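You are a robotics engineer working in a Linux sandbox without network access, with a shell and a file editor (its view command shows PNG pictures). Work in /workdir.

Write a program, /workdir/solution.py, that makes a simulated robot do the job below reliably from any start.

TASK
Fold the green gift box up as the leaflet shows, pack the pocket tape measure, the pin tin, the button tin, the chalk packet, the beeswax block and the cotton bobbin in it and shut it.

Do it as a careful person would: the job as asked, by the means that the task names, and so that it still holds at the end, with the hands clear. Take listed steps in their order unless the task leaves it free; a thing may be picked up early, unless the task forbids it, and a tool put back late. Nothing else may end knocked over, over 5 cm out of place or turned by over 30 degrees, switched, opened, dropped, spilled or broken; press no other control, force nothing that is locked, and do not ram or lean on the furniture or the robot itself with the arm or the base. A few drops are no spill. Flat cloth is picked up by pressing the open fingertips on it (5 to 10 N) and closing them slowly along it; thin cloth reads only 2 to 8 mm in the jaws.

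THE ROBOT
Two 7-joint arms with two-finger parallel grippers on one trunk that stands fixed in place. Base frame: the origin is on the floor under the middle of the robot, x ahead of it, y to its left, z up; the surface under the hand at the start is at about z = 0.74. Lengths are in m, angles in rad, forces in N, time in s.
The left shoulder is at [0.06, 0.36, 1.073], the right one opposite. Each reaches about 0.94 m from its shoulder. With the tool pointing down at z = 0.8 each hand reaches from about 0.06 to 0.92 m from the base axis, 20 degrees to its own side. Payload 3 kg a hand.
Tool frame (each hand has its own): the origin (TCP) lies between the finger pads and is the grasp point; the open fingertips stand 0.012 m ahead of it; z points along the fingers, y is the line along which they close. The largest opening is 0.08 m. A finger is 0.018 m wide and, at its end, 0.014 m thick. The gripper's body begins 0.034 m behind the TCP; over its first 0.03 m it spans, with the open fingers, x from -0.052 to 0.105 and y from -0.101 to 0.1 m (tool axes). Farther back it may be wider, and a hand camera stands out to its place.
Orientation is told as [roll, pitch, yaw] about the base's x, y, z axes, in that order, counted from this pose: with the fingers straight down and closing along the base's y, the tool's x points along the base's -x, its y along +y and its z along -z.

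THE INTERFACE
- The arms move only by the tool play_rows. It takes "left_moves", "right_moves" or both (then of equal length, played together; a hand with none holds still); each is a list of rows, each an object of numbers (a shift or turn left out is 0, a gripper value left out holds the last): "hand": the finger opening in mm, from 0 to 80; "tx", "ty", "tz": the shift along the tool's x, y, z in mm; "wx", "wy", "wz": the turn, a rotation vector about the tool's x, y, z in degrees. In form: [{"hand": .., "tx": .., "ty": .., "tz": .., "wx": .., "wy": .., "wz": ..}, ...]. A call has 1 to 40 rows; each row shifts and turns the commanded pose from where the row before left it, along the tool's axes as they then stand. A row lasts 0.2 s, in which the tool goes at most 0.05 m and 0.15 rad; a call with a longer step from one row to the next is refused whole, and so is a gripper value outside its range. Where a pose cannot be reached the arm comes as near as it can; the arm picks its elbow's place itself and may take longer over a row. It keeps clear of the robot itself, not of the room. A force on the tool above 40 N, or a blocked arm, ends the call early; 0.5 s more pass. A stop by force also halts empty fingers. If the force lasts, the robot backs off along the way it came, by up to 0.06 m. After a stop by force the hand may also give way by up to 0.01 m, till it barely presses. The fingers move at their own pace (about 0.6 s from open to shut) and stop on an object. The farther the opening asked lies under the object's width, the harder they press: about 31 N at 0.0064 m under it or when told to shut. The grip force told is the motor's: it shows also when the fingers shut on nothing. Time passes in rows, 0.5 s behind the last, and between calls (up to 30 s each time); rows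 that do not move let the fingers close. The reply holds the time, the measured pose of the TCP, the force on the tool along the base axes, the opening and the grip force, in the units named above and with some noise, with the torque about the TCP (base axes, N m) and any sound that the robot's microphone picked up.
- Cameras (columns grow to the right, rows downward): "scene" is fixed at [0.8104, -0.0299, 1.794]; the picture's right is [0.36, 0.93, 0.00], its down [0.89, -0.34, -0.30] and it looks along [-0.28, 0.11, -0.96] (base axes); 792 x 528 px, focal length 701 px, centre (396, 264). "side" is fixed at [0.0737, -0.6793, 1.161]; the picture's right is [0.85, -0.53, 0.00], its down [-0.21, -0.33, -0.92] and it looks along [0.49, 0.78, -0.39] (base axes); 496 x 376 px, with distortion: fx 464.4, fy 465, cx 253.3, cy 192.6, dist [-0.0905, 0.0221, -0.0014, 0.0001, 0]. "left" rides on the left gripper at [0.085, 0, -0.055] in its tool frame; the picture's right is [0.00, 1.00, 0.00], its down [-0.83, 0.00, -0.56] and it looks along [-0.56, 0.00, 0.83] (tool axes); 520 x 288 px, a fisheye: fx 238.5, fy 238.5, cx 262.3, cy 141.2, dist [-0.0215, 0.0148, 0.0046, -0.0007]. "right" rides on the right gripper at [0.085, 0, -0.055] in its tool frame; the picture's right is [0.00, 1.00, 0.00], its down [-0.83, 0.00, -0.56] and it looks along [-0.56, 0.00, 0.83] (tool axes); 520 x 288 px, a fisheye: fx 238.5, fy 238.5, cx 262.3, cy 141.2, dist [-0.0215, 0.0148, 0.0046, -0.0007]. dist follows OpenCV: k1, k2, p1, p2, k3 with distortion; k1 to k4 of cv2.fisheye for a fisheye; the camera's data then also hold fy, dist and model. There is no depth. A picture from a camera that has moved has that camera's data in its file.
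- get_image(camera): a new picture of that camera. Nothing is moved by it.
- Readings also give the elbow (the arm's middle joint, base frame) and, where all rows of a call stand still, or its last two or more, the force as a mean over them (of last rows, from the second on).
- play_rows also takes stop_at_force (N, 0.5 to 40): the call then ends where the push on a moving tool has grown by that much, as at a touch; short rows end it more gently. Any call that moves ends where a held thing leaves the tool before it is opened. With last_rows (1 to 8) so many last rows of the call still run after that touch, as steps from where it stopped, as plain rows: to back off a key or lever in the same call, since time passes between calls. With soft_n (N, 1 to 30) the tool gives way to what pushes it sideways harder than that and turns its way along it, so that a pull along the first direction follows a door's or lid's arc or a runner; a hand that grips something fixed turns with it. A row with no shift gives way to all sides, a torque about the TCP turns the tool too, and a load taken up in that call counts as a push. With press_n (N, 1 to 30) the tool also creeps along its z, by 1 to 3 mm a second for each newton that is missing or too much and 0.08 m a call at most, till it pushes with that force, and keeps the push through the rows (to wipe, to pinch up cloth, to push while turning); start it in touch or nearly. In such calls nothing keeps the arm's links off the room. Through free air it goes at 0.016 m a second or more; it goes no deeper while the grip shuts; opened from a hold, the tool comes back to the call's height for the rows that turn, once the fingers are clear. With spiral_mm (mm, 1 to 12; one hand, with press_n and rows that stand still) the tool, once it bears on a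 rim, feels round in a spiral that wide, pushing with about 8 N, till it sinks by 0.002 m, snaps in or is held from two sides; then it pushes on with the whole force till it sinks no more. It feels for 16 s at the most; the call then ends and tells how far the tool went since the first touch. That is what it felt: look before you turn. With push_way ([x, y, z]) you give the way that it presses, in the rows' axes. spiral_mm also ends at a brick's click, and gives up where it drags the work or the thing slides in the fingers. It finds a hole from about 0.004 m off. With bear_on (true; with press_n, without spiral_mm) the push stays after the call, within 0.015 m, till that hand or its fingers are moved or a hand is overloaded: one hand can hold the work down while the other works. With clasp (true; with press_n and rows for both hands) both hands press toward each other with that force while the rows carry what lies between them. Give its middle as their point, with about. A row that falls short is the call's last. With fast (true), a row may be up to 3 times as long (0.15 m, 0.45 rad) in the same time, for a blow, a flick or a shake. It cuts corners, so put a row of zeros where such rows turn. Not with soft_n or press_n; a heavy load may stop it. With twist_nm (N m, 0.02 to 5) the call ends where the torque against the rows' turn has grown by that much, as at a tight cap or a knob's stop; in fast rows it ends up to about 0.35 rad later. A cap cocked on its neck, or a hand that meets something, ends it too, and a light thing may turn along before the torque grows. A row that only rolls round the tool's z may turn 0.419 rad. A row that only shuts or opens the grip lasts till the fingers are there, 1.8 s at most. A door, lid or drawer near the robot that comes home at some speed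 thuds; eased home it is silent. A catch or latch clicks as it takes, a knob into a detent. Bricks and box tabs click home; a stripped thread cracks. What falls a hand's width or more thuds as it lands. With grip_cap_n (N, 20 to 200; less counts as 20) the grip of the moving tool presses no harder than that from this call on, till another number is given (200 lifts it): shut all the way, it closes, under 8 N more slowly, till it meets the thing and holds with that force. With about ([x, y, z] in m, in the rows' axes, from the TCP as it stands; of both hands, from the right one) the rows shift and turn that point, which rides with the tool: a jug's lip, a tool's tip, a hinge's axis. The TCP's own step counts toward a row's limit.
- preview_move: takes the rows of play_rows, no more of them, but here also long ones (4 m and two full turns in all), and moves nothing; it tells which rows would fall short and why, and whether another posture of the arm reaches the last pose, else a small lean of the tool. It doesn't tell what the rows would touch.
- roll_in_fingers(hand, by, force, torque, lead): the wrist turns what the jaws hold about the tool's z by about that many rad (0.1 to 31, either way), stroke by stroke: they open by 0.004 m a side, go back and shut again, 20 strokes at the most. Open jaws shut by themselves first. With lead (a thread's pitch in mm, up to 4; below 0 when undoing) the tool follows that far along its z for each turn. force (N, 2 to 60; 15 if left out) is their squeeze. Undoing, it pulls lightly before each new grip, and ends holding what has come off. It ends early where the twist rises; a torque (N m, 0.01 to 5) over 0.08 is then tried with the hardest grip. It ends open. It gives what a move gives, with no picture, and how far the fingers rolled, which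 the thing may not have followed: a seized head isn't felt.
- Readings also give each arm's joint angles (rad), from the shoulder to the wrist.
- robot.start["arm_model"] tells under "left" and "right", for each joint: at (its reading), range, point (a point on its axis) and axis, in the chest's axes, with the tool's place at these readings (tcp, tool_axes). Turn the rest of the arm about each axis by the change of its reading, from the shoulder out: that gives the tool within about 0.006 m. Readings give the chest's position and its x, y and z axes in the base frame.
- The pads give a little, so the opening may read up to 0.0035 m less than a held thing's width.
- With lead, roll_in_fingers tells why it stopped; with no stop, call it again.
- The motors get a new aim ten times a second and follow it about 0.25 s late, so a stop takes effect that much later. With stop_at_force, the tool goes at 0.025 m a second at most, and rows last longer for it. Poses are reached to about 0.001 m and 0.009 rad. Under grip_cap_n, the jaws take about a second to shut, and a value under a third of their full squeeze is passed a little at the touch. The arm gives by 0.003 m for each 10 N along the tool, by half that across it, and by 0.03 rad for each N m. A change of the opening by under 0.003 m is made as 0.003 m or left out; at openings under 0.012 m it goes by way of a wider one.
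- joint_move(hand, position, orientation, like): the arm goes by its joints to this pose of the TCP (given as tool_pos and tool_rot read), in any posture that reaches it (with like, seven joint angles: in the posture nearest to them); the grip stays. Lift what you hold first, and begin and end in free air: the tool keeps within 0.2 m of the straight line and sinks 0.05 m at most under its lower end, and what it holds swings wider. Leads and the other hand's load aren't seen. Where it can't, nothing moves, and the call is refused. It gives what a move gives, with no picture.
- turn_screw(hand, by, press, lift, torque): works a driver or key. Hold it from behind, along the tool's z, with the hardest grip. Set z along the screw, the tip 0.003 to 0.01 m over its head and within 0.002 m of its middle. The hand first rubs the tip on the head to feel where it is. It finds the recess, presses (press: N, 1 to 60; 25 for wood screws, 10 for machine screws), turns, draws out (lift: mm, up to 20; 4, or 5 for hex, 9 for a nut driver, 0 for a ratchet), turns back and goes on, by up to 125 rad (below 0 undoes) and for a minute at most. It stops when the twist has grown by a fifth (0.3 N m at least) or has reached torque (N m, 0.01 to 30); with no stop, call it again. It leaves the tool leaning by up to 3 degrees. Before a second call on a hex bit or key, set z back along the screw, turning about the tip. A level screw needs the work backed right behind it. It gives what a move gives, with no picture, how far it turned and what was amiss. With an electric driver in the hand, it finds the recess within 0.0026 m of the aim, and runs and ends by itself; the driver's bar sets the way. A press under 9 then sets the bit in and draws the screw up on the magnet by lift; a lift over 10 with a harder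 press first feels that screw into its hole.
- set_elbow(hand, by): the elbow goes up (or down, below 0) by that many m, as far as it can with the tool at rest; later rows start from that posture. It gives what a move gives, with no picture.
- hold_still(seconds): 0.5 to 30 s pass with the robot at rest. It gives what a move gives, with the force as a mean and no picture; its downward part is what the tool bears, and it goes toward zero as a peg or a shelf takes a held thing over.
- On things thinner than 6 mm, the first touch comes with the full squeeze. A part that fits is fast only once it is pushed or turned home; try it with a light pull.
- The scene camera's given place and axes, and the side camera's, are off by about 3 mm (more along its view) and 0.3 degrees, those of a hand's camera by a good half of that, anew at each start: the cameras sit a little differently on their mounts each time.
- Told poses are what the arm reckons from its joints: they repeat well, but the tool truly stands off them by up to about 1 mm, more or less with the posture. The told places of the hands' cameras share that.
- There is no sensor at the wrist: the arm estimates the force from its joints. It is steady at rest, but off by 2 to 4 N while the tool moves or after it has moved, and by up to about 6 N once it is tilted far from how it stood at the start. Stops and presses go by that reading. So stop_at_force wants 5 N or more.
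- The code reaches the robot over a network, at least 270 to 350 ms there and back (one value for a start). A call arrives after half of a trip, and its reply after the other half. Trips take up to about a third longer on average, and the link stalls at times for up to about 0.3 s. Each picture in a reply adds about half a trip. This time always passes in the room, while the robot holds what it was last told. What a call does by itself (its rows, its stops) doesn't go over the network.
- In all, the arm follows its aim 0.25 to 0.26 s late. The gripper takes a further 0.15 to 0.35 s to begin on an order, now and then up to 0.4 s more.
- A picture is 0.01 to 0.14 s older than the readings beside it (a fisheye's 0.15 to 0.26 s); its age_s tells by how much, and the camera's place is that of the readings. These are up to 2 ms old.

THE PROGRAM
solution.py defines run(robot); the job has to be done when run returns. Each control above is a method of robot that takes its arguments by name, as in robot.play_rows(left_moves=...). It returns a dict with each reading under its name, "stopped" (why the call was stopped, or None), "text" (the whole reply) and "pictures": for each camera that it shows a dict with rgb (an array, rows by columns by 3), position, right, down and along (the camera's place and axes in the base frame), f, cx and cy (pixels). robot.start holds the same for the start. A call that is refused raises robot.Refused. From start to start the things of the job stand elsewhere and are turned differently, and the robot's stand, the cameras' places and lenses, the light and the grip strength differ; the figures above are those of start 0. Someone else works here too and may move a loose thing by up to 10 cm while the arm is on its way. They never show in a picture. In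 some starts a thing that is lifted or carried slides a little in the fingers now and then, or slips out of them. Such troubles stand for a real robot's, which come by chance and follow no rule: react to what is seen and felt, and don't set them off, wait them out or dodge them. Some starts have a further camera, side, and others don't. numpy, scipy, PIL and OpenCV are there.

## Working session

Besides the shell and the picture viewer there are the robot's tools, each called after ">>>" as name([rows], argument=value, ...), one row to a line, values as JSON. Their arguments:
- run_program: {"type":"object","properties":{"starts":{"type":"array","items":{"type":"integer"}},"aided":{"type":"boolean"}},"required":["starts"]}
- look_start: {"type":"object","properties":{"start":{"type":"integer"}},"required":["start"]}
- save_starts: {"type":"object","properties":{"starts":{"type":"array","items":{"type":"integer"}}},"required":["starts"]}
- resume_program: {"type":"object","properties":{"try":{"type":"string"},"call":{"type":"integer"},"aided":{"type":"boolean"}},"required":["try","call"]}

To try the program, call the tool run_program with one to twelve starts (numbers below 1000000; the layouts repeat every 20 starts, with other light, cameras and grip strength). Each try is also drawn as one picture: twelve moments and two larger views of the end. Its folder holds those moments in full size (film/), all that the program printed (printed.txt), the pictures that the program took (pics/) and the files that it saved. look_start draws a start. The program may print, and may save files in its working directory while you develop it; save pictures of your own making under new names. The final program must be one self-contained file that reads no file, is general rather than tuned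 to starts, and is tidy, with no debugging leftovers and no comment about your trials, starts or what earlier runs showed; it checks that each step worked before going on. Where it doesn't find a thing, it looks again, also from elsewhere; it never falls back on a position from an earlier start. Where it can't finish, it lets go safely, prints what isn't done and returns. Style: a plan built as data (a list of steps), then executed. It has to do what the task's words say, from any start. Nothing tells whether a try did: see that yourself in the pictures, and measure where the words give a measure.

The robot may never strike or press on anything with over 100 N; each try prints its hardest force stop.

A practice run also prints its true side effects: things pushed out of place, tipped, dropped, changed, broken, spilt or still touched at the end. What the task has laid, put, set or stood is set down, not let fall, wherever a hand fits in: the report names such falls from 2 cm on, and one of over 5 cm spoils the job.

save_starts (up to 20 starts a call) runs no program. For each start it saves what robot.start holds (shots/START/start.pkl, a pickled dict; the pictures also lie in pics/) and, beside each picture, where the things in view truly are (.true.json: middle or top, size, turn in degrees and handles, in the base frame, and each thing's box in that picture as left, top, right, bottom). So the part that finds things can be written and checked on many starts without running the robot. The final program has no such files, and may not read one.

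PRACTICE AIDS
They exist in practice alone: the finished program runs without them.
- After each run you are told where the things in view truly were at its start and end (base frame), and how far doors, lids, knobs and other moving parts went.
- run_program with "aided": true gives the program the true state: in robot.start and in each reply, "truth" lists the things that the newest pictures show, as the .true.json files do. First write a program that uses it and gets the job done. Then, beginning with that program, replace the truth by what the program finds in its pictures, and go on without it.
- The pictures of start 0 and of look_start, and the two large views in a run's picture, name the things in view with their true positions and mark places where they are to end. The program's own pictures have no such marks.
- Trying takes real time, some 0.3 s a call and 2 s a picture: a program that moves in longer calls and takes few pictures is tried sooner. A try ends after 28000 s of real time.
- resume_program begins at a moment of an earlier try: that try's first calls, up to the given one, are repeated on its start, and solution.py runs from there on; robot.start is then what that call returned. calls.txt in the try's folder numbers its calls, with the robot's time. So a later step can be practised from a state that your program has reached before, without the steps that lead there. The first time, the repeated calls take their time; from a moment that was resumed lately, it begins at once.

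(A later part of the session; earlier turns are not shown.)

```bash
cd /workdir && cat src/p1_base.py src/p2_model.py
```

```text
"""Folds the green gift box, packs the six sewing things in it and shuts it.

Lengths are in mm and angles in degrees, except where they pass to or from the robot.
The box frame has its origin under the middle of the box's floor, Y toward the lid, X across and Z up.
"""
from contextlib import suppress
from dataclasses import dataclass, field, replace

import cv2
import numpy as np
from scipy.ndimage import map_coordinates
from scipy.spatial.distance import cdist
from scipy.spatial.transform import Rotation

TABLE = 740.0
EX, EY, EZ = np.eye(3)


class Trouble(Exception):
    """A step did not work."""


class Slipped(Trouble):
    """What the jaws held has left them."""


class FellShort(Trouble):
    """An arm did not get to its pose."""


def turn(axis, degrees):
    return Rotation.from_rotvec(np.radians(degrees) * np.asarray(axis, float)).as_matrix()


def cos(degrees):
    return np.cos(np.radians(degrees))


def sin(degrees):
    return np.sin(np.radians(degrees))


def wrap(degrees, period=360):
    return (degrees + period / 2) % period - period / 2


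def sweep(start, end, step):
    """Values from start to end, both included, at most step apart."""
    return np.linspace(start, end, int(np.ceil(abs(end - start) / step)) + 1)


# ---------------------------------------------------------------- the box

CARD = 3.0
FLOOR_X, FLOOR_Y = 91.5, 81.6       # creases round the floor
WALL = 50.0                         # height of the walls
EAR_Y = 78.4                        # creases of the ears
LID_X, LID_Y, FLAP_Y = 87.2, 131.7, 284.5
WING, FLAP, FRONT = 41.8, 43.0, 104.5       # lengths from crease to free edge


@dataclass
class Panel:
    parent: str
    hinge: tuple        # a point of the crease in the flat blank
    out: tuple          # the way in which the panel leaves the crease
    outline: list       # anticlockwise


def make_panels():
    def across(*half):
        return list(half) + [(-x, y) for x, y in reversed(half)]

    panels = {
        'floor': Panel(None, (0, 0), (0, 1), across((FLOOR_X, -FLOOR_Y), (FLOOR_X, FLOOR_Y))),
        'front wall': Panel('floor', (0, -FLOOR_Y), (0, -1), across((92, -131.5), (92, -FLOOR_Y))),
        'wall top': Panel('front wall', (0, -131.5), (0, -1), across((88, -138.2), (88, -131.5))),
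        'inner wall': Panel('wall top', (0, -138.2), (0, -1), across((86, -186.1), (88, -138.2))),
        'back wall': Panel('floor', (0, FLOOR_Y), (0, 1), across((92, FLOOR_Y), (92, LID_Y))),
        'lid': Panel('back wall', (0, LID_Y), (0, 1), across((LID_X, LID_Y), (LID_X, FLAP_Y))),
        'flap': Panel('lid', (0, FLAP_Y), (0, 1), across((80.5, FLAP_Y), (77.3, 309), (69.3, 327.5))),
    }
    for s, side in ((1, 'far'), (-1, 'near')):
        def mirrored(*points):
            return [(s * x, y) for x, y in points[::s]]

        wall = f'{side} side'
        panels[wall] = Panel('floor', (s * FLOOR_X, 0), (s, 0), mirrored(
            (FLOOR_X, -EAR_Y), (141.5, -EAR_Y), (141.5, EAR_Y), (FLOOR_X, EAR_Y)))
        panels[f'{side} front ear'] = Panel(wall, (0, -EAR_Y), (0, -1), mirrored(
            (94.5, -137.3), (129.5, -137.3), (139.5, -119), (139.5, -EAR_Y), (94.5, -EAR_Y)))
        panels[f'{side} back ear'] = Panel(wall, (0, EAR_Y), (0, 1), mirrored(
            (94.5, EAR_Y), (139.5, EAR_Y), (139.5, 118), (129.5, 136.4), (94.5, 136.4)))
        panels[f'{side} wing'] = Panel('lid', (s * LID_X, 0), (s, 0), mirrored(
            (LID_X, 138.5), (107, 149), (120.7, 168), (129, 191), (129, 263.2), (LID_X, 279.2)))
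    return panels


PANELS = make_panels()


@dataclass
class Box:
    """Where the box stands and how far each crease is folded."""
    x: float
    y: float
    yaw: float
    fold: dict = field(default_factory=dict)

    @property
    def axes(self):
        return turn(EZ, self.yaw)

    def to_base(self, points):
        return np.asarray(points, float) @ self.axes.T + (self.x, self.y, TABLE)

    def to_box(self, points):
        return (np.asarray(points, float) - (self.x, self.y, TABLE)) @ self.axes

    def folded(self, angles):
        return replace(self, fold={**self.fold, **angles})

    def toward(self, other, share):
        x, y, yaw = np.dot((1 - share, share), [(box.x, box.y, box.yaw) for box in (self, other)])
        return replace(self, x=x, y=y, yaw=yaw)

    def frames(self):
        """For each panel, the turn and shift that take it from the flat blank to the base frame."""
        frames = {None: (self.axes, np.array([self.x, self.y, TABLE]))}
        for name, panel in PANELS.items():
            rot = turn(np.cross([*panel.out, 0], EZ), self.fold.get(name, 0))
            hinge = np.array([*panel.hinge, CARD / 2])
            parent_rot, parent_shift = frames[panel.parent]
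            frames[name] = parent_rot @ rot, parent_rot @ (hinge - rot @ hinge) + parent_shift
        return frames

    def place(self, names, points):
        """Base-frame places of points of the flat blank, each riding on its named panel."""
        placed = np.empty_like(points)
        for name, (rot, shift) in self.frames().items():
            placed[names == name] = points[names == name] @ rot.T + shift
        return placed

    def first_hit(self, eye, rays):
        """How many lengths along each ray from the eye the card is met; inf where it is not."""
        first = np.full(len(rays), np.inf)
        frames = self.frames()
        for name, panel in PANELS.items():
            rot, shift = frames[name]
            start, way = (eye - shift) @ rot, rays @ rot
            corners = np.array(panel.outline)
            sides = np.roll(corners, -1, 0) - corners
            for face in (0, CARD):
                depth = (face - start[2]) / (way[:, 2] + 1e-12)
                to = (start[:2] + depth[:, None] * way[:, :2])[:, None] - corners
                inside = (sides[:, 0] * to[..., 1] >= sides[:, 1] * to[..., 0]).all(1) & (depth > 0)
                first[inside] = np.minimum(first, depth)[inside]
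        return first

    def rim(self, eye, only=PANELS, step=5):
        """Points along the panels' outlines, on the faces turned to the eye: names, points and outward ways."""
        names, points, ways = [], [], []
        frames = self.frames()
        for name in only:
            rot, shift = frames[name]
            face = CARD if ((eye - shift) @ rot)[2] > CARD / 2 else 0
            corners = np.array([(x, y, face) for x, y in PANELS[name].outline], float)
            for a, b in zip(corners, np.roll(corners, -1, 0)):
                length = np.linalg.norm(b - a)
                for along in np.arange(3 + (length - 6) % step / 2, length - 2.9, step):
                    names.append(name)
                    points.append(a + (b - a) * along / length)
                    ways.append(np.cross((b - a) / length, EZ))
        return np.array(names), np.array(points), np.array(ways)
```

```bash
cd /workdir && cat src/p3_view.py src/p4_things.py
```

```text
# ---------------------------------------------------------------- pictures

class View:
    """One picture and its camera. mount corrects the camera's told place (mm) and axes (degrees)."""

    def __init__(self, picture, mount=np.zeros(6)):
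        self.picture = picture
        rgb = cv2.GaussianBlur(np.asarray(picture['rgb'], np.float32), (0, 0), 0.7)
        grey = (np.ptp(rgb, axis=2) < 0.25 * rgb.max(2)) & (rgb.max(2) > 60)
        table = np.median(rgb[grey], 0) if grey.sum() > 1000 else np.float32(128)
        red, green, blue = np.moveaxis(rgb * 128 / table, 2, 0)
        self.hsv = cv2.cvtColor(rgb / table, cv2.COLOR_RGB2HSV)
        self.green = green - (red + blue) / 2
        self.greenness = (green - np.maximum(red, blue)) / (green + 8)
        self.is_card = np.clip((self.greenness - 0.08) / 0.12, 0, 1)
        self.free = 1 - cv2.dilate((rgb.max(2) < 6).astype(np.uint8), np.ones((5, 5)))
        self.remount(mount)

    def remount(self, mount):
        told = np.array([self.picture[k] for k in ('right', 'down', 'along')], float)
        self.eye = 1000 * np.asarray(self.picture['position']) + mount[:3] @ told
        self.axes = turn(mount[3:], 1) @ told

    def project(self, points):
        p = self.picture
        x, y, z = np.moveaxis((np.asarray(points, float) - self.eye) @ self.axes.T, -1, 0)
        if p.get('model') == 'fisheye':
            r = np.hypot(x, y) + 1e-9
            angle = np.minimum(np.arctan2(r, z), 1.5)
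            scale = angle * np.polyval([*p['dist'][::-1], 1], angle ** 2) / r
            u, v = x * scale, y * scale
        else:
            u, v = x / np.maximum(z, 1), y / np.maximum(z, 1)
            if 'dist' in p:
                k1, k2, p1, p2, k3 = p['dist']
                r2 = np.minimum(u * u + v * v, 1.5)
                scale = np.polyval([k3, k2, k1, 1], r2)
                u, v = (u * scale + 2 * p1 * u * v + p2 * (r2 + 2 * u * u),
                        v * scale + p1 * (r2 + 2 * v * v) + 2 * p2 * u * v)
        return np.stack([p['f'] * u + p['cx'], p.get('fy', p['f']) * v + p['cy']], -1)

    @staticmethod
    def sample(image, pixels, outside=0):
        return map_coordinates(image, [pixels[..., 1], pixels[..., 0]], float, order=1, cval=outside)

    def shows(self, pixels):
        return self.sample(self.free, pixels) > 0.99

    def hide(self, corners):
        """Marks what lies behind the convex body with these corners as not seen."""
        corners = np.asarray(corners)
        steps = np.linspace(0, 1, 7)[:, None, None, None]
        points = (corners[:, None] * steps + corners * (1 - steps)).reshape(-1, 3)
        points = points[(points - self.eye) @ self.axes[2] > 5]
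        if len(points) > 2:
            hull = cv2.convexHull(np.clip(self.project(points), -3000, 3000).astype(np.int32))
            cv2.fillConvexPoly(self.free, hull, 0)

    def coloured(self, hue, spread, saturation):
        return (abs(wrap(self.hsv[..., 0] - hue)) < spread) & (self.hsv[..., 1] > saturation) & (self.hsv[..., 2] > 0.12)

    def marks(self, mask, points):
        """Which of the points show in the picture within the mask."""
        return self.sample(np.float32(mask) * self.free, self.project(points)) > 0.5


def level_grid(x0, x1, y0, y1, z, step):
    xs, ys = np.meshgrid(np.arange(x0, x1, step), np.arange(y0, y1, step), indexing='ij')
    return np.stack([xs, ys, np.full(xs.shape, z)], -1).astype(float)


# ---------------------------------------------------------------- finding the box

def rim_pixels(view, box, names, points, ways):
    """Pixels of rim points, and the unit normals that lead out of their panels in the picture."""
    pixels = view.project(box.place(names, points))
    along = view.project(box.place(names, points + np.cross(EZ, ways))) - pixels
    out = view.project(box.place(names, points + ways)) - pixels
    normals = along[:, ::-1] * (1, -1) / (np.linalg.norm(along, axis=1, keepdims=True) + 1e-9)
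    return pixels, normals * np.sign((normals * out).sum(1))[:, None]


def silhouette(view, box):
    """The rim points at which the card ends against what lies behind the box."""
    names, points, ways = box.rim(view.eye)
    pixels, normals = rim_pixels(view, box, names, points, ways)
    rays = box.place(names, points) - view.eye
    across = np.cross(box.place(names, points + np.cross(EZ, ways)) - view.eye - rays, rays)
    across *= (np.linalg.norm(rays, axis=1) / view.picture['f'] / np.linalg.norm(across, axis=1))[:, None]
    across *= np.sign(((view.project(view.eye + rays + across) - pixels) * normals).sum(1))[:, None]
    keep = view.shows(pixels - 3 * normals) & view.shows(pixels + 3 * normals)
    keep &= box.first_hit(view.eye, rays - 0.3 * across) > 0.97
    keep &= np.isfinite(box.first_hit(view.eye, rays - 3 * across))
    for gap in (3, 6):
        keep &= np.isinf(box.first_hit(view.eye, rays + gap * across))
    return names[keep], points[keep], ways[keep]


def find_edges(view, pixels, normals, reach):
    """How far along each normal the green ends, in pixels; nan where it doesn't within reach."""
    steps = np.arange(-reach - 3, reach + 3.01, 0.25)
    lines = pixels[:, None] + steps[:, None] * normals[:, None]
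    green, card = view.sample(view.green, lines), view.sample(view.is_card, lines)
    middle = slice(12, -12)
    fall = (green[:, 8:-16] - green[:, 16:-8]) * (card[:, :-24] > 0.6) * (card[:, 24:] < 0.4)
    best = fall.argmax(1)
    near = np.clip(best[:, None] + np.arange(-6, 7), 0, fall.shape[1] - 1)
    weight = np.maximum(np.take_along_axis(fall, near, 1) - 0.5 * fall.max(1, keepdims=True), 0) + 1e-9
    offsets = (steps[middle][near] * weight).sum(1) / weight.sum(1)
    return np.where((fall.max(1) > 4) & (abs(offsets) < reach - 0.3), offsets, np.nan)


def fit_box(views, box, creases=(), mounts=None, reaches=(9, 6, 4, 3, 3)):
    """Fits the box's place, the named creases and, given mounts, one camera's mount to the views' edges.

    Returns the box and the share of its silhouette that was found where it should be.
    """
    guess = np.array([box.x, box.y, box.yaw, *(box.fold.get(c, 0) for c in creases),
                      *(() if mounts is None else mounts)], float)
    spread = np.array([15, 15, 5] + [12] * len(creases) + ([] if mounts is None else [1.5, 1.5, 2.5, 0.2, 0.2, 0.2]))
    prior = guess.copy()

    def state(values):
        for view in views if mounts is not None else ():
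            view.remount(values[-6:])
        return replace(box, x=values[0], y=values[1], yaw=values[2]).folded(dict(zip(creases, values[3:])))

    share = 0
    for reach in reaches:
        now, matches, expected = state(guess), [], 0
        for view in views:
            names, points, ways = silhouette(view, now)
            expected += len(names)
            pixels, normals = rim_pixels(view, now, names, points, ways)
            offsets = find_edges(view, pixels, normals, reach)
            ok = np.isfinite(offsets)
            matches.append((view, names[ok], points[ok], (pixels + offsets[:, None] * normals)[ok], normals[ok]))

        def misses(values):
            trial = state(values)
            return np.concatenate([((view.project(trial.place(names, points)) - edges) * normals).sum(1)
                                   for view, names, points, edges, normals in matches])

        miss = misses(guess)
        if len(miss) < 15:
            return box, 0
        slope = np.column_stack([(misses(guess + 0.01 * unit) - miss) / 0.01 for unit in np.eye(len(guess))])
        step = np.zeros(len(guess))
        for scale in (reach, reach / 2, reach / 3, reach / 4):
            weight = 0.15 / (1 + ((miss + slope @ step) / scale) ** 2) ** 2
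            step = np.linalg.solve(slope.T @ (weight[:, None] * slope) + np.diag(spread ** -2.0),
                                   (prior - guess) / spread ** 2 - slope.T @ (weight * miss))
        guess += step
        share = (abs(miss + slope @ step) < 2).sum() / max(expected, 40)
    if mounts is not None:
        mounts[:] = guess[-6:]
    return state(guess), share


def search_box(view, box, span, turn_span):
    """The place within span and turn_span of the box at which its shape fits the picture best."""
    names, points, ways = box.rim(view.eye, step=14)
    inner = box.place(names, points - 7 * ways)
    outer = box.place(names, points + 14 * ways)
    outer = outer[np.isinf(box.first_hit(view.eye, outer - view.eye))]
    evidence = np.where(view.free > 0, view.is_card - 0.5, 0)
    local = box.to_box(np.vstack([inner, outer]))
    weight = np.r_[np.full(len(inner), 1 / len(inner)), np.full(len(outer), -1 / len(outer))]
    for step, turn_step in ((max(span / 10, 4), 4), (3, 1.5)):
        shifts = level_grid(-span, span + 1, -span, span + 1, 0, step).reshape(-1, 1, 3)
        found = []
        for yaw in box.yaw + sweep(-turn_span, turn_span, turn_step):
            pixels = view.project(replace(box, yaw=yaw).to_base(local) + shifts)
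            scores = view.sample(evidence, pixels) @ weight
            found.append((scores.max(), *shifts[scores.argmax(), 0, :2], yaw))
        score, dx, dy, yaw = max(found)
        box, span, turn_span = replace(box, x=box.x + dx, y=box.y + dy, yaw=yaw), step, turn_step
    return box, score


def find_blank(view):
    """The flat blank, from the largest green patch on the table; None if there is none."""
    step = 4
    grid = level_grid(150, 1000, -600, 800, TABLE + CARD, step)
    green = np.uint8(view.marks(view.is_card, grid))
    count, labels, stats, _ = cv2.connectedComponentsWithStats(cv2.morphologyEx(green, cv2.MORPH_OPEN, np.ones((5, 5))))
    if count < 2 or stats[1:, cv2.CC_STAT_AREA].max() * step ** 2 < 30000:
        return None
    points = grid[labels == 1 + stats[1:, cv2.CC_STAT_AREA].argmax()][:, :2]
    long_way = np.linalg.eigh(np.cov(points.T))[1][:, 1]
    found = []
    for way in (long_way, -long_way):
        x, y = points.mean(0) - 60 * way
        found.append(search_box(view, Box(x, y, np.degrees(np.arctan2(-way[0], way[1]))), 70, 20))
    return max(found, key=lambda pair: pair[1])[0]


def measure_crease(view, box, name, most):
    """The angle up to most at which the panel's free edges show best: as the end of the green, or as brown cut edges."""
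    panel, angles = PANELS[name], np.arange(-2, most, 2)
    moving, scores = [name], []
    for other, child in PANELS.items():
        moving += [other] * (child.parent in moving)
    for angle in angles:
        trial = box.folded({name: angle})
        names, points, ways = trial.rim(view.eye, moving, 4)
        free = (points[:, :2] - panel.hinge) @ panel.out > 12
        rays = trial.place(names, points - ways) - view.eye
        pixels, normals = rim_pixels(view, trial, names, points, ways)
        seen = free & (trial.first_hit(view.eye, rays) > 0.96) & view.shows(pixels)
        inside, *edge = (view.sample(view.greenness, pixels + gap * normals) for gap in (-3, 0, 0.5, 1, 1.5, 2))
        match = np.clip((inside - np.min(edge, 0)) / 0.2, -1, 1) * view.sample(view.is_card, pixels - 3 * normals)
        scores.append((match * seen).sum() / max(seen.sum(), 0.5 * free.sum()))
    return angles[np.argmax(scores)]




# ---------------------------------------------------------------- finding the things, the table's edge and the leaflet

@dataclass
class Thing:
    name: str
    size: tuple         # length, width and height; a round thing is as long as wide
    colour: tuple       # hue, its spread and the least saturation; None for white
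    goal: tuple         # its place in the box
    grip: float         # the hand's heading in the box as it sets the thing down
    nudge: float = 0    # the last stretch toward a side wall, which is pushed: the open hand doesn't fit there
    rim: float = 0      # the width of a rim of another colour

    @property
    def round(self):
        return self.size[0] == self.size[1]

    @property
    def radius(self):
        return self.size[0] / 2 if self.round else np.hypot(*self.size[:2]) / 2


THINGS = [
    Thing('pocket tape measure', (50, 50, 18), None, (-53, -31), 90, -18),
    Thing('pin tin', (56, 38, 17), (226, 15, 0.42), (-59, 35), 90, -18),
    Thing('button tin', (45, 45, 18), (-1, 11, 0.5), (55, -33), 90, 18),
    Thing('chalk packet', (52, 40, 16), (319, 24, 0.2), (58, 36), 90, 18),
    Thing('beeswax block', (44, 30, 18), (44, 10, 0.66), (-1, 40), 90),
    Thing('cotton bobbin', (36, 36, 19), (264, 16, 0.4), (2, -22), 0, rim=4),
]


@dataclass
class Sighting:
    middle: np.ndarray
    yaw: float          # of the long side
    misfit: float       # how far its size is from the thing's


def find_thing(view, thing, near=(600, -100), span=480, floor=TABLE):
    """The thing, lying flat at that height within span of a place; None if it doesn't show whole."""
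    length, width, height = np.subtract(thing.size, (2 * thing.rim, 2 * thing.rim, 0))
    step = 1.5 if span > 200 else 0.75
    grid = level_grid(near[0] - span, near[0] + span, near[1] - span, near[1] + span, floor + height, step)
    pixels = view.project(grid)
    if thing.colour:
        mask = view.coloured(*thing.colour)
    else:
        around = cv2.medianBlur(np.uint8(np.clip(80 * view.hsv[..., 2], 0, 255)), 151) / 80
        mask = (view.hsv[..., 1] < 0.25) & (view.hsv[..., 2] > 1.3 * np.maximum(around, 0.7))
    patches = np.uint8(view.sample(np.float32(mask), pixels) > 0.5)
    patches = cv2.morphologyEx(cv2.morphologyEx(patches, cv2.MORPH_CLOSE, np.ones((3, 3))), cv2.MORPH_OPEN, np.ones((3, 3)))
    hidden = cv2.dilate(np.uint8(~view.shows(pixels)), np.ones((3, 3)), borderType=cv2.BORDER_CONSTANT, borderValue=1)
    found = []
    for contour in cv2.findContours(patches, cv2.RETR_EXTERNAL, cv2.CHAIN_APPROX_NONE)[0]:
        columns, rows = contour[:, 0].T
        if cv2.contourArea(contour) * step ** 2 < 0.4 * length * width or hidden[rows, columns].any():
            continue
        # The patch holds the thing's top and its sides. Its footprint is where the patch, cast on the height of
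        # the top, overlaps the patch cast on the height of the lowest coloured part.
        top = cv2.convexHull(np.float32(grid[rows, columns, :2]))
        depth = height if thing.colour and not thing.rim else height / 2
        foot = np.float32(top + (top - view.eye[:2]) * depth / (view.eye[2] - floor - height))
        area, footprint = cv2.intersectConvexConvex(top, foot)
        if area < 0.4 * length * width:
            continue
        middle, sides, yaw = cv2.minAreaRect(footprint)
        sides = np.add(sides, step)
        filled = area / np.prod(sides) / (0.75 if thing.round else 0.88)
        misfit = np.hypot(max(sides) / length - 1, min(sides) / width - 1) + abs(filled - 1)
        found.append(Sighting(np.array(middle), wrap(yaw + 90 * (sides[1] > sides[0]), 180), misfit))
    best = min(found, key=lambda sighting: sighting.misfit, default=None)
    return best if best and best.misfit < 0.5 else None


def find_table_edge(views, box):
    """Points of the table's near edge, where its wooden rim begins."""
    grid = level_grid(120, box.x, -250, 600, TABLE, 3)
    points = []
    for view in views:
        wood = cv2.erode(np.uint8(view.marks(view.coloured(27, 9, 0.3), grid)), np.ones((3, 5)))
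        columns = np.flatnonzero(wood.any(0))
        points += list(grid[len(grid) - 1 - wood[::-1].argmax(0)[columns], columns, :2] - (10, 0))
    return np.array(points).reshape(-1, 2)


def find_leaflet(views, box):
    """Points round the leaflet as cast on the table: round its green drawings and the dark lines near them."""
    grid = level_grid(box.x, 1100, -300, 800, TABLE, 4)
    drawings, lines = [], []
    for view in views:
        dark = cv2.morphologyEx(view.hsv[..., 2], cv2.MORPH_BLACKHAT, np.ones((5, 5))) > 0.1
        dark &= cv2.dilate(np.uint8(view.hsv[..., 1] > 0.35), np.ones((11, 11))) == 0
        green = cv2.erode(np.uint8(view.marks(view.is_card, grid)), np.ones((3, 3))) > 0
        for found, points in ((drawings, grid[green]), (lines, grid[view.marks(dark, grid)])):
            for shift in (-15 * EX, 0 * EX, 15 * EY, -15 * EY):
                points = points[np.isinf(box.first_hit(view.eye, points + shift - view.eye))]
            found += list(points[:, :2])
    if not drawings:
        return np.zeros((0, 2))
    hull = cv2.convexHull(np.float32(drawings))
    near = [point for point in lines if cv2.pointPolygonTest(hull, tuple(point), True) > -65]
    corners = cv2.convexHull(np.float32(drawings + near))[:, 0]
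    return np.linspace(corners, np.roll(corners, 1, 0), 20).reshape(-1, 2)
```

```bash
cd /workdir && cat src/p5_arms.py src/p6_job.py
```

```text
# ---------------------------------------------------------------- the arms

OTHER = {'left': 'right', 'right': 'left'}
SHOULDER = {'left': np.array([60.0, 360.0]), 'right': np.array([60.0, -360.0])}
DOWN = np.diag([-1.0, 1.0, -1.0])
TIP, FINGER = 12.0, 14.0        # how far the fingertips stand ahead of the TCP, and their thickness
REST = {'left': ((450, 520, 1020), -90, (0.89, -0.87, -1.17, 2.49, -0.84, 1.24, -1.31)),      # place, heading and
        'right': ((450, -250, 1020), 90, (1.01, -0.48, -0.72, 2.59, -0.38, 0.97, -1.0))}      # joint angles, elbow out
GIVE = 0.33, 0.55               # mm by which an arm yields to each newton, at the least and at the most


def heading(yaw, about_x=0, about_y=0):
    """The tool's axes: fingers down, turned by yaw, then leant about the x and y axes."""
    return turn(EX, about_x) @ turn(EY, about_y) @ turn(EZ, yaw) @ DOWN


def block(xs, ys, zs):
    return np.array([(x, y, z) for x in xs for y in ys for z in zs], float)


@dataclass
class Pose:
    pos: np.ndarray
    rot: np.ndarray
    opening: float = None       # None leaves the jaws as they are

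    def shifted(self, by):
        return Pose(self.pos + by, self.rot)

    def at_height(self, height):
        return self.shifted((TABLE + height - self.pos[2]) * EZ)

    def line_to(self, end, step, count=None):
        """The poses of the rows that lead to end; the jaws get their order in the first."""
        shift, spin = end.pos - self.pos, Rotation.from_matrix(self.rot.T @ end.rot).as_rotvec(degrees=True)
        count = count or int(np.ceil(max(np.linalg.norm(shift) / step, np.linalg.norm(spin) / min(7.5, 3 * step), 0.5)))
        return [Pose(self.pos + shift * k / count, self.rot @ turn(spin, k / count), end.opening if k == 1 else None)
                for k in range(1, count + 1)]


class Arms:
    def __init__(self, robot):
        self.robot, self.reading = robot, robot.start
        self.aim = {hand: self.pose(hand) for hand in OTHER}
        self.ordered = {}           # the opening that each gripper was last told
        self.clicks = 0

    def pose(self, hand):
        rot = Rotation.from_euler('xyz', self.reading[f'{hand}_tool_rot']).as_matrix() @ DOWN
        return Pose(1000 * np.array(self.reading[f'{hand}_tool_pos']), rot)

    def opening(self, hand):
        return 1000 * self.reading[f'{hand}_grip_width']

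    def force(self, hand):
        return np.array(self.reading[f'{hand}_force'])

    def left_elbow_out(self):
        """How far the left elbow stands out to the left of the line from its shoulder to its hand."""
        ahead, elbow = self.pose('left').pos[:2] - SHOULDER['left'], 1000 * np.array(self.reading['left_elbow'][:2])
        return np.linalg.det([ahead, elbow - SHOULDER['left']]) / np.linalg.norm(ahead)

    def settle(self, *hands):
        """Takes the hands' measured poses as those from which the next rows start."""
        for hand in hands:
            self.aim[hand] = self.pose(hand)

    def note(self, reading):
        self.reading = reading
        self.clicks += sum(line.count('click') for line in reading['text'].split('\n') if 'heard' in line)

    def play(self, paths, **options):
        """Plays one pose a row for each hand. Returns whether a touch that was asked for ended it."""
        for first in range(0, max(map(len, paths.values())), 40):
            moves = {f'{hand}_moves': [self.row(hand, pose) for pose in poses[first:first + 40]]
                     for hand, poses in paths.items()}
            self.note(self.robot.play_rows(**moves, **options))
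            if self.reading['stopped']:
                self.settle(*OTHER)
                self.ordered.clear()
                if 'left the tool' in self.reading['stopped']:
                    raise Slipped(self.reading['stopped'])
                if 'stop_at_force' in options:
                    return True
                raise Trouble(self.reading['stopped'])
            for hand in paths:
                pose, aim, load = self.pose(hand), self.aim[hand], np.linalg.norm(self.force(hand))
                missed = np.linalg.norm(pose.pos - aim.pos) - GIVE[1] * load
                if missed > 5 or np.degrees(Rotation.from_matrix(aim.rot.T @ pose.rot).magnitude()) > 1.5 + 0.2 * load:
                    self.settle(hand)
                if missed > 12:
                    raise FellShort(f'the {hand} hand falls short of its pose')
        return False

    def row(self, hand, pose):
        last, self.aim[hand] = self.aim[hand], pose
        spin = Rotation.from_matrix(last.rot.T @ pose.rot).as_rotvec(degrees=True)
        row = dict(zip(('tx', 'ty', 'tz', 'wx', 'wy', 'wz'), map(float, (*(pose.pos - last.pos) @ last.rot, *spin))))
        if pose.opening not in (None, self.ordered.get(hand)):
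            row['hand'] = self.ordered[hand] = float(pose.opening)
        return row

    def move(self, hand, poses, step=40, **options):
        """Goes through the poses in straight lines, at most step mm a row."""
        rows = []
        for start, end in zip([self.aim[hand], *poses], poses):
            rows += start.line_to(end, step)
        return self.play({hand: rows}, **options)

    def travel(self, hand, pose, height=150):
        """Goes up, across at that height over the table or higher, and down to the pose."""
        start = self.aim[hand]
        way = [end.at_height(max(height, end.pos[2] - TABLE)) for end in (start, pose)]
        self.move(hand, [way[0], replace(way[1], opening=pose.opening), pose, pose])
        self.aim[hand] = Pose(self.pose(hand).pos, self.aim[hand].rot)

    def rest(self, hand):
        """Draws the arm back, and swings its elbow out so that the forearm keeps off the other arm."""
        place, yaw, joints = REST[hand]
        with suppress(FellShort):
            self.travel(hand, Pose(np.array(place), heading(yaw)), 250)
        if abs(np.subtract(self.reading[f'{hand}_joint angles'], joints)).max() > 0.25:
            with suppress(self.robot.Refused):
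                self.note(self.robot.joint_move(hand=hand, position=[length / 1000 for length in place],
                                                orientation=[0, 0, float(np.radians(yaw))], like=list(joints)))
                self.settle(hand)

    def rise(self, hand, by, step=40):
        self.move(hand, [self.aim[hand].shifted(by * EZ)], step)

    def jaws(self, hand, opening, rows=2, **options):
        self.play({hand: [replace(self.aim[hand], opening=opening)] * rows}, **options)

    def wait(self, seconds):
        self.note(self.robot.hold_still(seconds=seconds))

    def bear(self, hand, force):
        """Lowers or lifts the hand's aim till the fingers bear on what is under them with that force."""
        for _ in range(6):
            missing = force - self.force(hand)[2]
            if abs(missing) < 2:
                break
            self.rise(hand, -missing * GIVE[0], 3)

    def let_up(self, hand):
        """Eases off what the hand bears on. A stop on the way has taken the push off, too."""
        clear = self.pose(hand).pos[2] + 12
        for _ in range(3):
            with suppress(Trouble):
                return self.rise(hand, clear - self.aim[hand].pos[2], 5)

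    def parts(self, hand):
        """The corners of convex bodies that cover the hand and its forearm."""
        pose, half = self.pose(hand), self.opening(hand) / 2
        bodies = [block((-25, 25), (y, y + 26), (-32, -100)) for y in range(-104, 104, 26)]
        for s in (1, -1):
            bodies.append(np.vstack([block((-10, 10), (s * (half - 2), s * (half + 16)), (13, -10)),
                                     block((-13, 13), (s * (half - 2), s * (half + 32)), (-34,))]))
        rear = [block((-55, 108), (-25, 25), (-42, -100)), block((-60, 60), (-60, 60), (-100, -330))]
        bodies, rear = ([part @ pose.rot.T + pose.pos for part in parts] for parts in (bodies, rear))
        cube = block(*[(-70, 70)] * 3)
        forearm = np.vstack([cube + pose.pos - 260 * pose.rot[:, 2], cube + 1000 * np.array(self.reading[f'{hand}_elbow'])])
        return bodies, rear + [forearm]


# ---------------------------------------------------------------- what is known, and how it is kept up to date

@dataclass(frozen=True)
class Hold:
    """One hand's open fingertips bear on the card, so that the other hand can work."""
    hand: str
    spot: tuple
    force: float
    lean: float


FACING = {'left': -90, 'right': 90}         # headings at which each hand's camera looks toward the other hand
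PARKED = {'left': (0, 420, 200), 'right': (0, -200, 200)}


class Job:
    def __init__(self, robot):
        self.robot, self.arms = robot, Arms(robot)
        self.mounts = {hand: np.zeros(6) for hand in OTHER}
        self.box = self.holding = self.looked = None
        self.places = {}            # of the things that are still on the table
        self.edge = self.leaflet = np.zeros((0, 2))

    def pose(self, point, rot, spot=(0, 0, TIP), opening=None):
        """The pose, with axes given in the box frame, that brings a spot of the tool to a point of the box frame."""
        rot = self.box.axes @ rot
        return Pose(self.box.to_base(point) - rot @ spot, rot, opening)

    def station(self, hand, point):
        with suppress(FellShort):
            self.arms.travel(hand, self.pose(point, heading(FACING[hand]), (0, 0, 0), 0), point[2])

    def view(self, camera):
        view = View(self.robot.get_image(camera=camera)['pictures'][camera], self.mounts.get(camera, np.zeros(6)))
        for hand in OTHER:
            front, rear = self.arms.parts(hand)
            for part in front + rear * (hand != camera):
                view.hide(part)
        return view

    def look(self, hand, *changed, most=110):
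        """Measures the box anew through the hand's camera. changed names creases that may stand at any angle up to most."""
        view, box = self.view(hand), self.box
        for wide in (False, True):
            if wide:
                box = search_box(view, self.box, 120, 24)[0]
            for name in changed:
                box = box.folded({name: measure_crease(view, box, name, most)})
            box, share = fit_box([view], box, [name for name in box.fold if name not in FIXED])
            if share > 0.45:
                self.box = box
                return view
        raise Trouble('the box does not look as it should')

    def angle(self, name):
        return self.box.fold.get(name, 0)

    def expect(self, angles):
        self.box = self.box.folded(angles)

    def take_hold(self, hold):
        """Changes over to this hold, or to none."""
        if hold == self.holding:
            return
        self.let_go()
        self.looked = None
        if hold:
            x, y, z = hold.spot
            self.station(OTHER[hold.hand], PARKED[OTHER[hold.hand]])
            self.station(hold.hand, (x, min(y, 90) if hold.hand == 'right' else y, 200))
            self.look(hold.hand)
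            rot = heading(FACING[hold.hand], hold.lean * np.sign(FACING[hold.hand]))
            pose = self.pose((x, y, z + CARD + 2), rot, (9, 0, TIP))
            self.arms.move(hold.hand, [replace(pose.at_height(130), opening=80), pose.shifted(12 * EZ), pose])
            self.holding = hold
            self.arms.bear(hold.hand, hold.force)
            if not -10 < self.arms.pose(hold.hand).pos[2] - pose.pos[2] < 3:
                raise Trouble('the card is not where the fingers should bear on it')

    def let_go(self):
        if self.holding:
            hand, self.holding = self.holding.hand, None
            self.arms.let_up(hand)
            self.arms.rise(hand, 90)

    def clear(self):
        """Takes both hands straight up, apart and to rest."""
        self.holding = self.looked = None
        for hand in OTHER:
            if 2 < self.arms.opening(hand) < 60:
                with suppress(Trouble):
                    self.arms.jaws(hand, self.arms.opening(hand) + 18, 4)
        for hand in sorted(OTHER, key=lambda hand: -self.arms.pose(hand).pos[2]):
            self.arms.let_up(hand)
            pose = self.arms.aim[hand]
            above = pose.at_height(max(200, pose.pos[2] - TABLE))
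            with suppress(Trouble):
                self.arms.move(hand, [above, above.shifted(-100 * np.sign(FACING[hand]) * EY)])
        for hand in OTHER:
            with suppress(Trouble):
                self.arms.rest(hand)


FIXED = ('wall top', 'inner wall')


def look_from(job, hand, x, y, height, yaw):
    with suppress(FellShort):
        job.arms.travel(hand, Pose(np.array([x, y, TABLE + height]), heading(yaw), 80), height)
    return job.view(hand)


def locate_blank(job):
    for place in (None, (430, 400), (430, 200), (600, 300)):
        view = look_from(job, 'left', *place, 300, -90) if place else job.view('left')
        box = find_blank(view)
        if box:
            box, share = fit_box([view], box)
            if share > 0.6:
                return box
    raise Trouble('the blank is not to be seen')


def locate_things(job, things, views=()):
    """Notes where the things lie, looking from more and more places till all have been seen."""
    views, places = list(views), [(540, -130, 90), (500, -350, 90), (380, -200, 0), (580, -150, 0), (580, 50, 0), (480, -550, 90)]
    while True:
        for thing in things:
            found = [sighting for sighting in (find_thing(view, thing) for view in views) if sighting]
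            job.places[thing.name] = min(found, key=lambda sighting: sighting.misfit, default=None)
        missing = [thing.name for thing in things if not job.places[thing.name] or job.places[thing.name].misfit > 0.3]
        if not missing or not places:
            break
        x, y, yaw = places.pop(0)
        views.append(look_from(job, 'right', x, y, 260, yaw))
    for name in missing:
        if not job.places[name]:
            del job.places[name]
            raise Trouble(f'the {name} is not to be seen')


def survey(job):
    """Finds everything, and learns from several views of the blank how each hand's camera truly sits."""
    job.box = locate_blank(job)
    views = {}
    for hand, spots in (('left', ((0, 60, -90), (-60, 40, 0), (-30, 220, -45))),
                        ('right', ((-40, -130, 45), (-60, -30, 0), (0, -150, 90)))):
        views[hand] = []
        for x, y, yaw in spots:
            x, y, _ = job.box.to_base((x, y, 0))
            views[hand].append(look_from(job, hand, max(x, 400), y, 230, yaw))
        mount = np.zeros(6)
        box, share = fit_box(views[hand], job.box, mounts=mount)
        if share < 0.6:
            raise Trouble('the blank does not look as it should')
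        job.box, job.mounts[hand] = box, mount
        if hand == 'left':
            job.arms.travel(hand, Pose(np.array([430, box.y + 380, TABLE + 230]), heading(-90)))
    job.edge = find_table_edge([views['left'][0], views['right'][0]], job.box)
    job.leaflet = find_leaflet(views['left'], job.box)
    locate_things(job, THINGS)
```

```bash
cd /workdir && sed -n 1,290p src/p7_steps.py
```

```text
# ---------------------------------------------------------------- making room

SLIDE_VIEW = (0, 130, 220)


@dataclass
class Room:
    """What some steps ask of the box's place, as points of the box frame."""
    right: list         # over which the right wrist has to reach
    left: list          # over which the left wrist has to come, though it can't fold up close to its shoulder
    hands: list         # to which the hands' bodies stand out toward the leaflet
    fingers: list       # where the fingers come down on the table


def best_place(job, room, later):
    """Where the box gives that room, and if it can the later rooms too; None if it stands well enough."""
    box = job.box
    names, points, _ = box.rim(box.to_base((0, 0, 1000)), step=20)
    outline = box.to_box(box.place(names, points))[:, :2]
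    about = [(*job.places[thing.name].middle, thing.radius) for thing in THINGS if thing.name in job.places]
    about = np.array(about + [(*point, 6) for point in job.leaflet[::2]])

    def on_table(place, spots):
        return np.reshape(spots, (-1, 2)) @ place.axes[:2, :2].T + (place.x, place.y)

    def overlap(place, gap, more=()):
        return max(0, gap - (cdist(on_table(place, [*outline, *more]), about[:, :2]) - about[:, 2]).min())

    def lack(place, room, spare=0):
        rim = job.edge[abs(job.edge[:, 1] - place.y) < 200, 0]
        edge = np.median(rim) if len(rim) > 10 else box.x - 100
        right, left = (np.linalg.norm(on_table(place, getattr(room, hand)) - SHOULDER[hand], axis=1) for hand in ('right', 'left'))
        hands = on_table(place, room.hands)
        leaflet = (hands[:, :1] - job.leaflet[:, 0])[abs(hands[:, 1:] - job.leaflet[:, 1]) < 45].max(initial=-100)
        excess = [right.max() - 788, 266 - left.min(), edge + 92 - place.x, leaflet + 10, 3 * (abs(place.yaw) - 14)]
        return np.maximum(np.add(excess, spare), 0).sum() + overlap(place, 8 + spare, room.fingers)

    def cost(place):
        return (8 * lack(place, room) + lack(place, room, 15) + 0.3 * sum(lack(place, other, 15) for other in later)
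                + 0.3 * abs(place.yaw) + 0.02 * np.hypot(place.x - box.x, place.y - box.y))

    def passable(place):
        return all(overlap(box.toward(place, share), 4) <= overlap(box, 4) for share in np.linspace(0, 1, 9))

    if lack(box, room) < 2:
        return None
    places = [replace(box, x=x, y=y, yaw=yaw)
              for x in range(390, 591, 10) for y in range(45, 301, 15) for yaw in range(-12, 13, 4)]
    best = next(filter(passable, sorted(places, key=cost)), box)
    return best if lack(best, room) + 4 < lack(box, room) else None


def make_room(job, room, *later):
    """Slides the box to where the next steps can be done, with two fingertips of the left hand on the far wing."""
    arms = job.arms
    for _ in range(8):
        goal = best_place(job, room, later)
        if not goal:
            return
        job.take_hold(None)
        job.station('right', PARKED['right'])
        job.station('left', SLIDE_VIEW)
        job.look('left')
        box = job.box
        start = job.pose((103, 214, CARD + 2), heading(0), opening=76)
        arms.travel('left', start)
        arms.bear('left', 14)
        spot = box.to_box(arms.aim['left'].pos)
        rows = max(np.linalg.norm(goal.to_base(spot) - box.to_base(spot)) / 6, abs(goal.yaw - box.yaw) / 1.5, 4)
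        way = [box.toward(goal, share) for share in sweep(0, 1.04, 1 / rows)]
        with suppress(Trouble):
            arms.play({'left': [Pose(place.to_base(spot), place.axes @ heading(0)) for place in way]})
        job.box = min(way, key=lambda place: np.linalg.norm(place.to_base(spot) - arms.pose('left').pos))
        arms.let_up('left')
        job.station('left', SLIDE_VIEW)
        job.look('left')


# ---------------------------------------------------------------- folding

def free_edge(angle, length):
    """How far out from its crease, and how high, the lower edge of a panel is when it is folded that far."""
    return length * cos(angle) + CARD / 2 * sin(angle), CARD / 2 + length * sin(angle) - CARD / 2 * cos(angle)


def arc(start, end):
    """Fold angles from start to end, closer together where the panel is still low."""
    knots, counts = (0, 16, 62, 180), (0, 11, 26, 46)
    return np.interp(sweep(np.interp(start, knots, counts), np.interp(end, knots, counts), 1), counts, knots)


def push_panel(job, hand, name, top, bite, length, along, lean=18):
    """Folds a panel that lies or leans outward up to the angle top with the back of one finger, and lets it spring back.

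    A flat panel is got off the table by friction: the fingertip pushes against its cut edge as it rises.
    """
    panel, arms, start = PANELS[name], job.arms, job.angle(name)
    out = np.array([*panel.out, 0])
    hinge = np.array([*panel.hinge, 0]) + along * abs(np.cross(EZ, out))
    yaw = 0 if out[1] else FACING[hand]
    axis = EY if out[1] else np.sign(yaw) * EX
    spot = (0, -FINGER * np.sign(heading(yaw)[:, 1] @ out), TIP)
    flat = start < 12

    def tip(x, z, tilt=lean):
        return job.pose(hinge + x * out + z * EZ, turn(axis, tilt) @ heading(yaw), spot, 0)

    def at(angle, away=0):
        if angle > 90:
            x, z = free_edge(angle, length - 8)
            return tip(x, z + 9 * sin(lean))
        x, z = free_edge(angle, length)
        if not flat:
            return tip(x + away, z - 7)
        return tip(x + away - np.interp(angle, (0, 12, 35, 60), (bite, bite + 1.5, bite + 1.5, 2)),
                   z + np.interp(angle, (40, 80), (0.7, -6)), np.interp(angle, (1, 9), (0, lean)))

    arms.travel(hand, tip(length + 8, 75), 90)
    if flat:
        arms.move(hand, [tip(length + 6, 5, 0)])
        arms.move(hand, [tip(length + 4, -0.7, 0), tip(length - bite, -0.7, 0), tip(length - bite, 0.7, 0)], 1.5)
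    else:
        arms.move(hand, [tip(length + 6, 8), at(start, 8)], 20)
    arms.move(hand, [at(angle) for angle in arc(0 if flat else start, top)])
    arms.wait(5 if top > 90 else 2)
    rest = 0.6 * top - 20
    back = [at(angle, flat * 9 * (top - angle) / (top - rest)) for angle in sweep(top, rest, 12)]
    arms.move(hand, back + [at(rest, 14), at(rest, 14).shifted(60 * EZ)])


def push_ear(job, hand, name, top, bite):
    """Swings an ear of an upright side inward to the angle top, and lets it spring back."""
    side = job.angle(PANELS[name].parent)
    sx, sy = PANELS[PANELS[name].parent].out[0], PANELS[name].out[1]
    up, inward, onward = np.array([sx * cos(side), 0, sin(side)]), np.array([-sx * sin(side), 0, cos(side)]), sy * EY
    start = job.angle(name)

    def at(angle, away=0):
        behind = onward * sin(angle) - inward * cos(angle)
        point = ((sx * FLOOR_X, sy * EAR_Y, CARD / 2) + up * np.interp(angle, (30, 90), (22, 14)) + behind * (CARD / 2 + away)
                 + (onward * cos(angle) + inward * sin(angle)) * np.interp(angle, (50, 110), (50, 42)))
        rot = heading(0, 0, sx * np.interp(angle, (40, 130), (max(100 - side, 10), -4)))
        touching = np.tanh(-4 * behind @ rot)
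        return job.pose(point, rot, (9 * touching[0], FINGER * touching[1], TIP), 0)

    job.arms.travel(hand, at(max(start - 10, 0), 20), 100)
    job.arms.move(hand, [at(angle) for angle in sweep(max(start - 10, 0), top, 8)])
    job.arms.wait(4)
    job.arms.move(hand, [at(angle) for angle in sweep(top, 85, 15)] + [at(70, 14), at(70, 14).shifted(60 * EZ)])


def fold(job, hand, station, name, push, top, least, **how):
    """Pushes a panel over to top, and further if need be, till it stays at the angle least or more."""
    limit, bite, angle = top + 12, 6.5, 0
    for attempt in range(5):
        if attempt or job.looked != (hand, station):
            job.station(hand, station)
            job.look(hand, name, most=0.6 * top + 10)
            job.looked = hand, station
        before, angle = angle, job.angle(name)
        if angle >= least:
            return
        if attempt and angle < min(60, before + 6):
            angle = 0
            job.expect({name: angle})
        if attempt and angle < 12:
            bite += 1.5
        elif attempt:
            top = min(limit, top + (least + 3 - angle) / 0.6)
        if attempt < 4:
            job.looked = None
            push(job, hand, name, top, bite, **how)
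    raise Trouble(f'the {name} does not stay folded')


def at_front(job, y, z, opening=0, lean=0):
    """The pose that brings the outer edge of the fingertip nearer to the lid to this place."""
    return job.pose((0, y, z), heading(0, 0, lean), (0, FINGER + opening / 2, TIP), opening)


def raise_front(job, bite):
    """Lifts the front wall, with its inner half still straight, till it is nearly upright. Returns whether it came."""
    arms, edge, start = job.arms, -FLOOR_Y - FRONT, job.angle('front wall')

    def at(angle):
        x, z = free_edge(angle, FRONT)
        return at_front(job, np.interp(angle, (0, 10, 40, 60), (bite, bite + 2, bite + 2, 2)) - FLOOR_Y - x,
                        z + np.interp(angle, (35, 80), (0.7, -9)), lean=np.interp(angle, (0.5, 4.5, 55, 80), (0, 18, 18, 0)))

    arms.travel('right', at_front(job, edge - 9, 60), 130)
    arms.move('right', [at_front(job, edge - 6, 5)])
    if start < 15:
        start = 0
        arms.move('right', [at_front(job, edge + y, z) for y, z in ((-4, -0.7), (bite, -0.7), (bite, 0.7))], 1.5)
    arms.move('right', [at(angle) for angle in (*sweep(0, 6, 0.7), *sweep(8, 80, 2.5)) if angle >= start - 5])
    arms.wait(0.5)
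    view = job.view('right')
    return view.marks(view.is_card, job.box.to_base(level_grid(-70, 0, -175, -145, CARD, 5))).mean() < 0.3


def roll_front(job):
    """Rolls the inner wall over the ears and squeezes it against the front wall. Returns whether the jaws felt it.

    The finger closes in on the wall's top as it goes round, which keeps the wall from leaning in. Near level it eases
    off a few times, so that the ears, which the inner wall drags inward, spring back against the front wall.
    A wall that has been rolled before and has sprung back stands curled, and is met lower down.
    The jaws rock as they squeeze, which lets the tabs ride over the floor.
    """
    arms, curled = job.arms, job.angle('wall top') > 15

    def through(opening, step, *places):
        with suppress(Slipped):
            arms.move('right', [at_front(job, y, z, opening) for y, z in places], step)

    job.expect({'front wall': 51, 'wall top': 50, 'inner wall': 25})
    if curled:
        arms.travel('right', at_front(job, -135, 72, 56), 130)
        through(56, 6, (-85, 72), (-72, 62))
        for y, down, up in ((-64, 52, 58), (-60, 47, 54)):
            through(56, 4, (y, down), (y, down), (y, up))
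        through(56, 3, (-54, 42))
    else:
        through(56, 6, (-98, 99), (-72, 100), (-56, 93), (-45.5, 80), (-44.5, 70))
        for down, up in ((57, 65), (52, 61), (47, 57)):
            through(42, 4, (-43, down), (-43, down), (-44.5, up))
    through(42, 3, *[(-42, 45), (-44, 37)] * (not curled), (-48, 30), (-47, 22), (-44, 12), (-42, 6))
    arms.bear('left', 8)
    with suppress(Trouble):
        through(28, 2, (-43, 6))
    for start in (-72, -78, -79):
        rocking = zip(np.linspace(start, -80, 6), (-6, 6, -6, 6, -4, 0))
        with suppress(Trouble):
            arms.move('right', [job.pose((0, y, 6), heading(0, roll), opening=0) for y, roll in rocking], 1)
        arms.wait(1)
        if arms.opening('right') < 12:
            break
    squeezed = 4 < arms.opening('right') < 12
    arms.jaws('right', 40)
    arms.rise('right', 70, 20)
    return squeezed


def fold_front(job, station):
    """Folds the front wall over the ears and presses its two tabs into the floor's slots."""
    arms = job.arms
    for bite in (4.5, 6, 7.5, 7.5):
        if arms.clicks >= 2:
            break
        arms.bear('left', job.holding.force)
        job.station('right', station)
        if job.angle('wall top') > 15:
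            job.look('right')
        else:
            job.look('right', 'front wall', most=56)
            if not raise_front(job, bite):
                continue
        if not roll_front(job):
            continue
        for x in (0, 50, -50):
            if arms.clicks < 2:
                arms.travel('right', job.pose((x, -77, 60), heading(0), opening=0), 80)
                arms.move('right', [job.pose((x, -77, 46), heading(0))], 2)
                arms.rise('right', 30)
    if arms.clicks < 2:
        raise Trouble('the tabs do not click into the floor')
    job.expect({name: 90 for name in ('far side', 'near side', 'far front ear', 'near front ear', 'front wall')})
    job.expect({'wall top': 82, 'inner wall': 98})
    job.looked = None


def lid_point(wall, lid, along, outside=CARD / 2):
    """Y and Z of the point that far along the lid from its crease, and that far outside of its middle plane."""
    return np.array([FLOOR_Y + WALL * cos(wall) + along * cos(wall + lid) + outside * sin(wall + lid),
                     CARD / 2 + WALL * sin(wall) + along * sin(wall + lid) - outside * cos(wall + lid)])


def raise_back(job, station):
    """Bends the flap up, then lifts the lid by the flap's crease and pushes the back wall upright."""
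    arms, hand = job.arms, 'left'

    def tip(y, z, lean=0, up_finger=0):
        return job.pose((0, y, z), heading(-90, -lean), (-9, 0, TIP - up_finger), 0)

    def at(angle, up_finger=1.5):
        radius = np.interp(angle, (0, 6, 32), (200.8, 199.5, 199)) - bite
        return tip(FLOOR_Y + radius * cos(angle), 2 + radius * sin(angle), np.interp(angle, (2, 15, 32), (0, 28, 55)), up_finger)

    def on_lid(*states):
```

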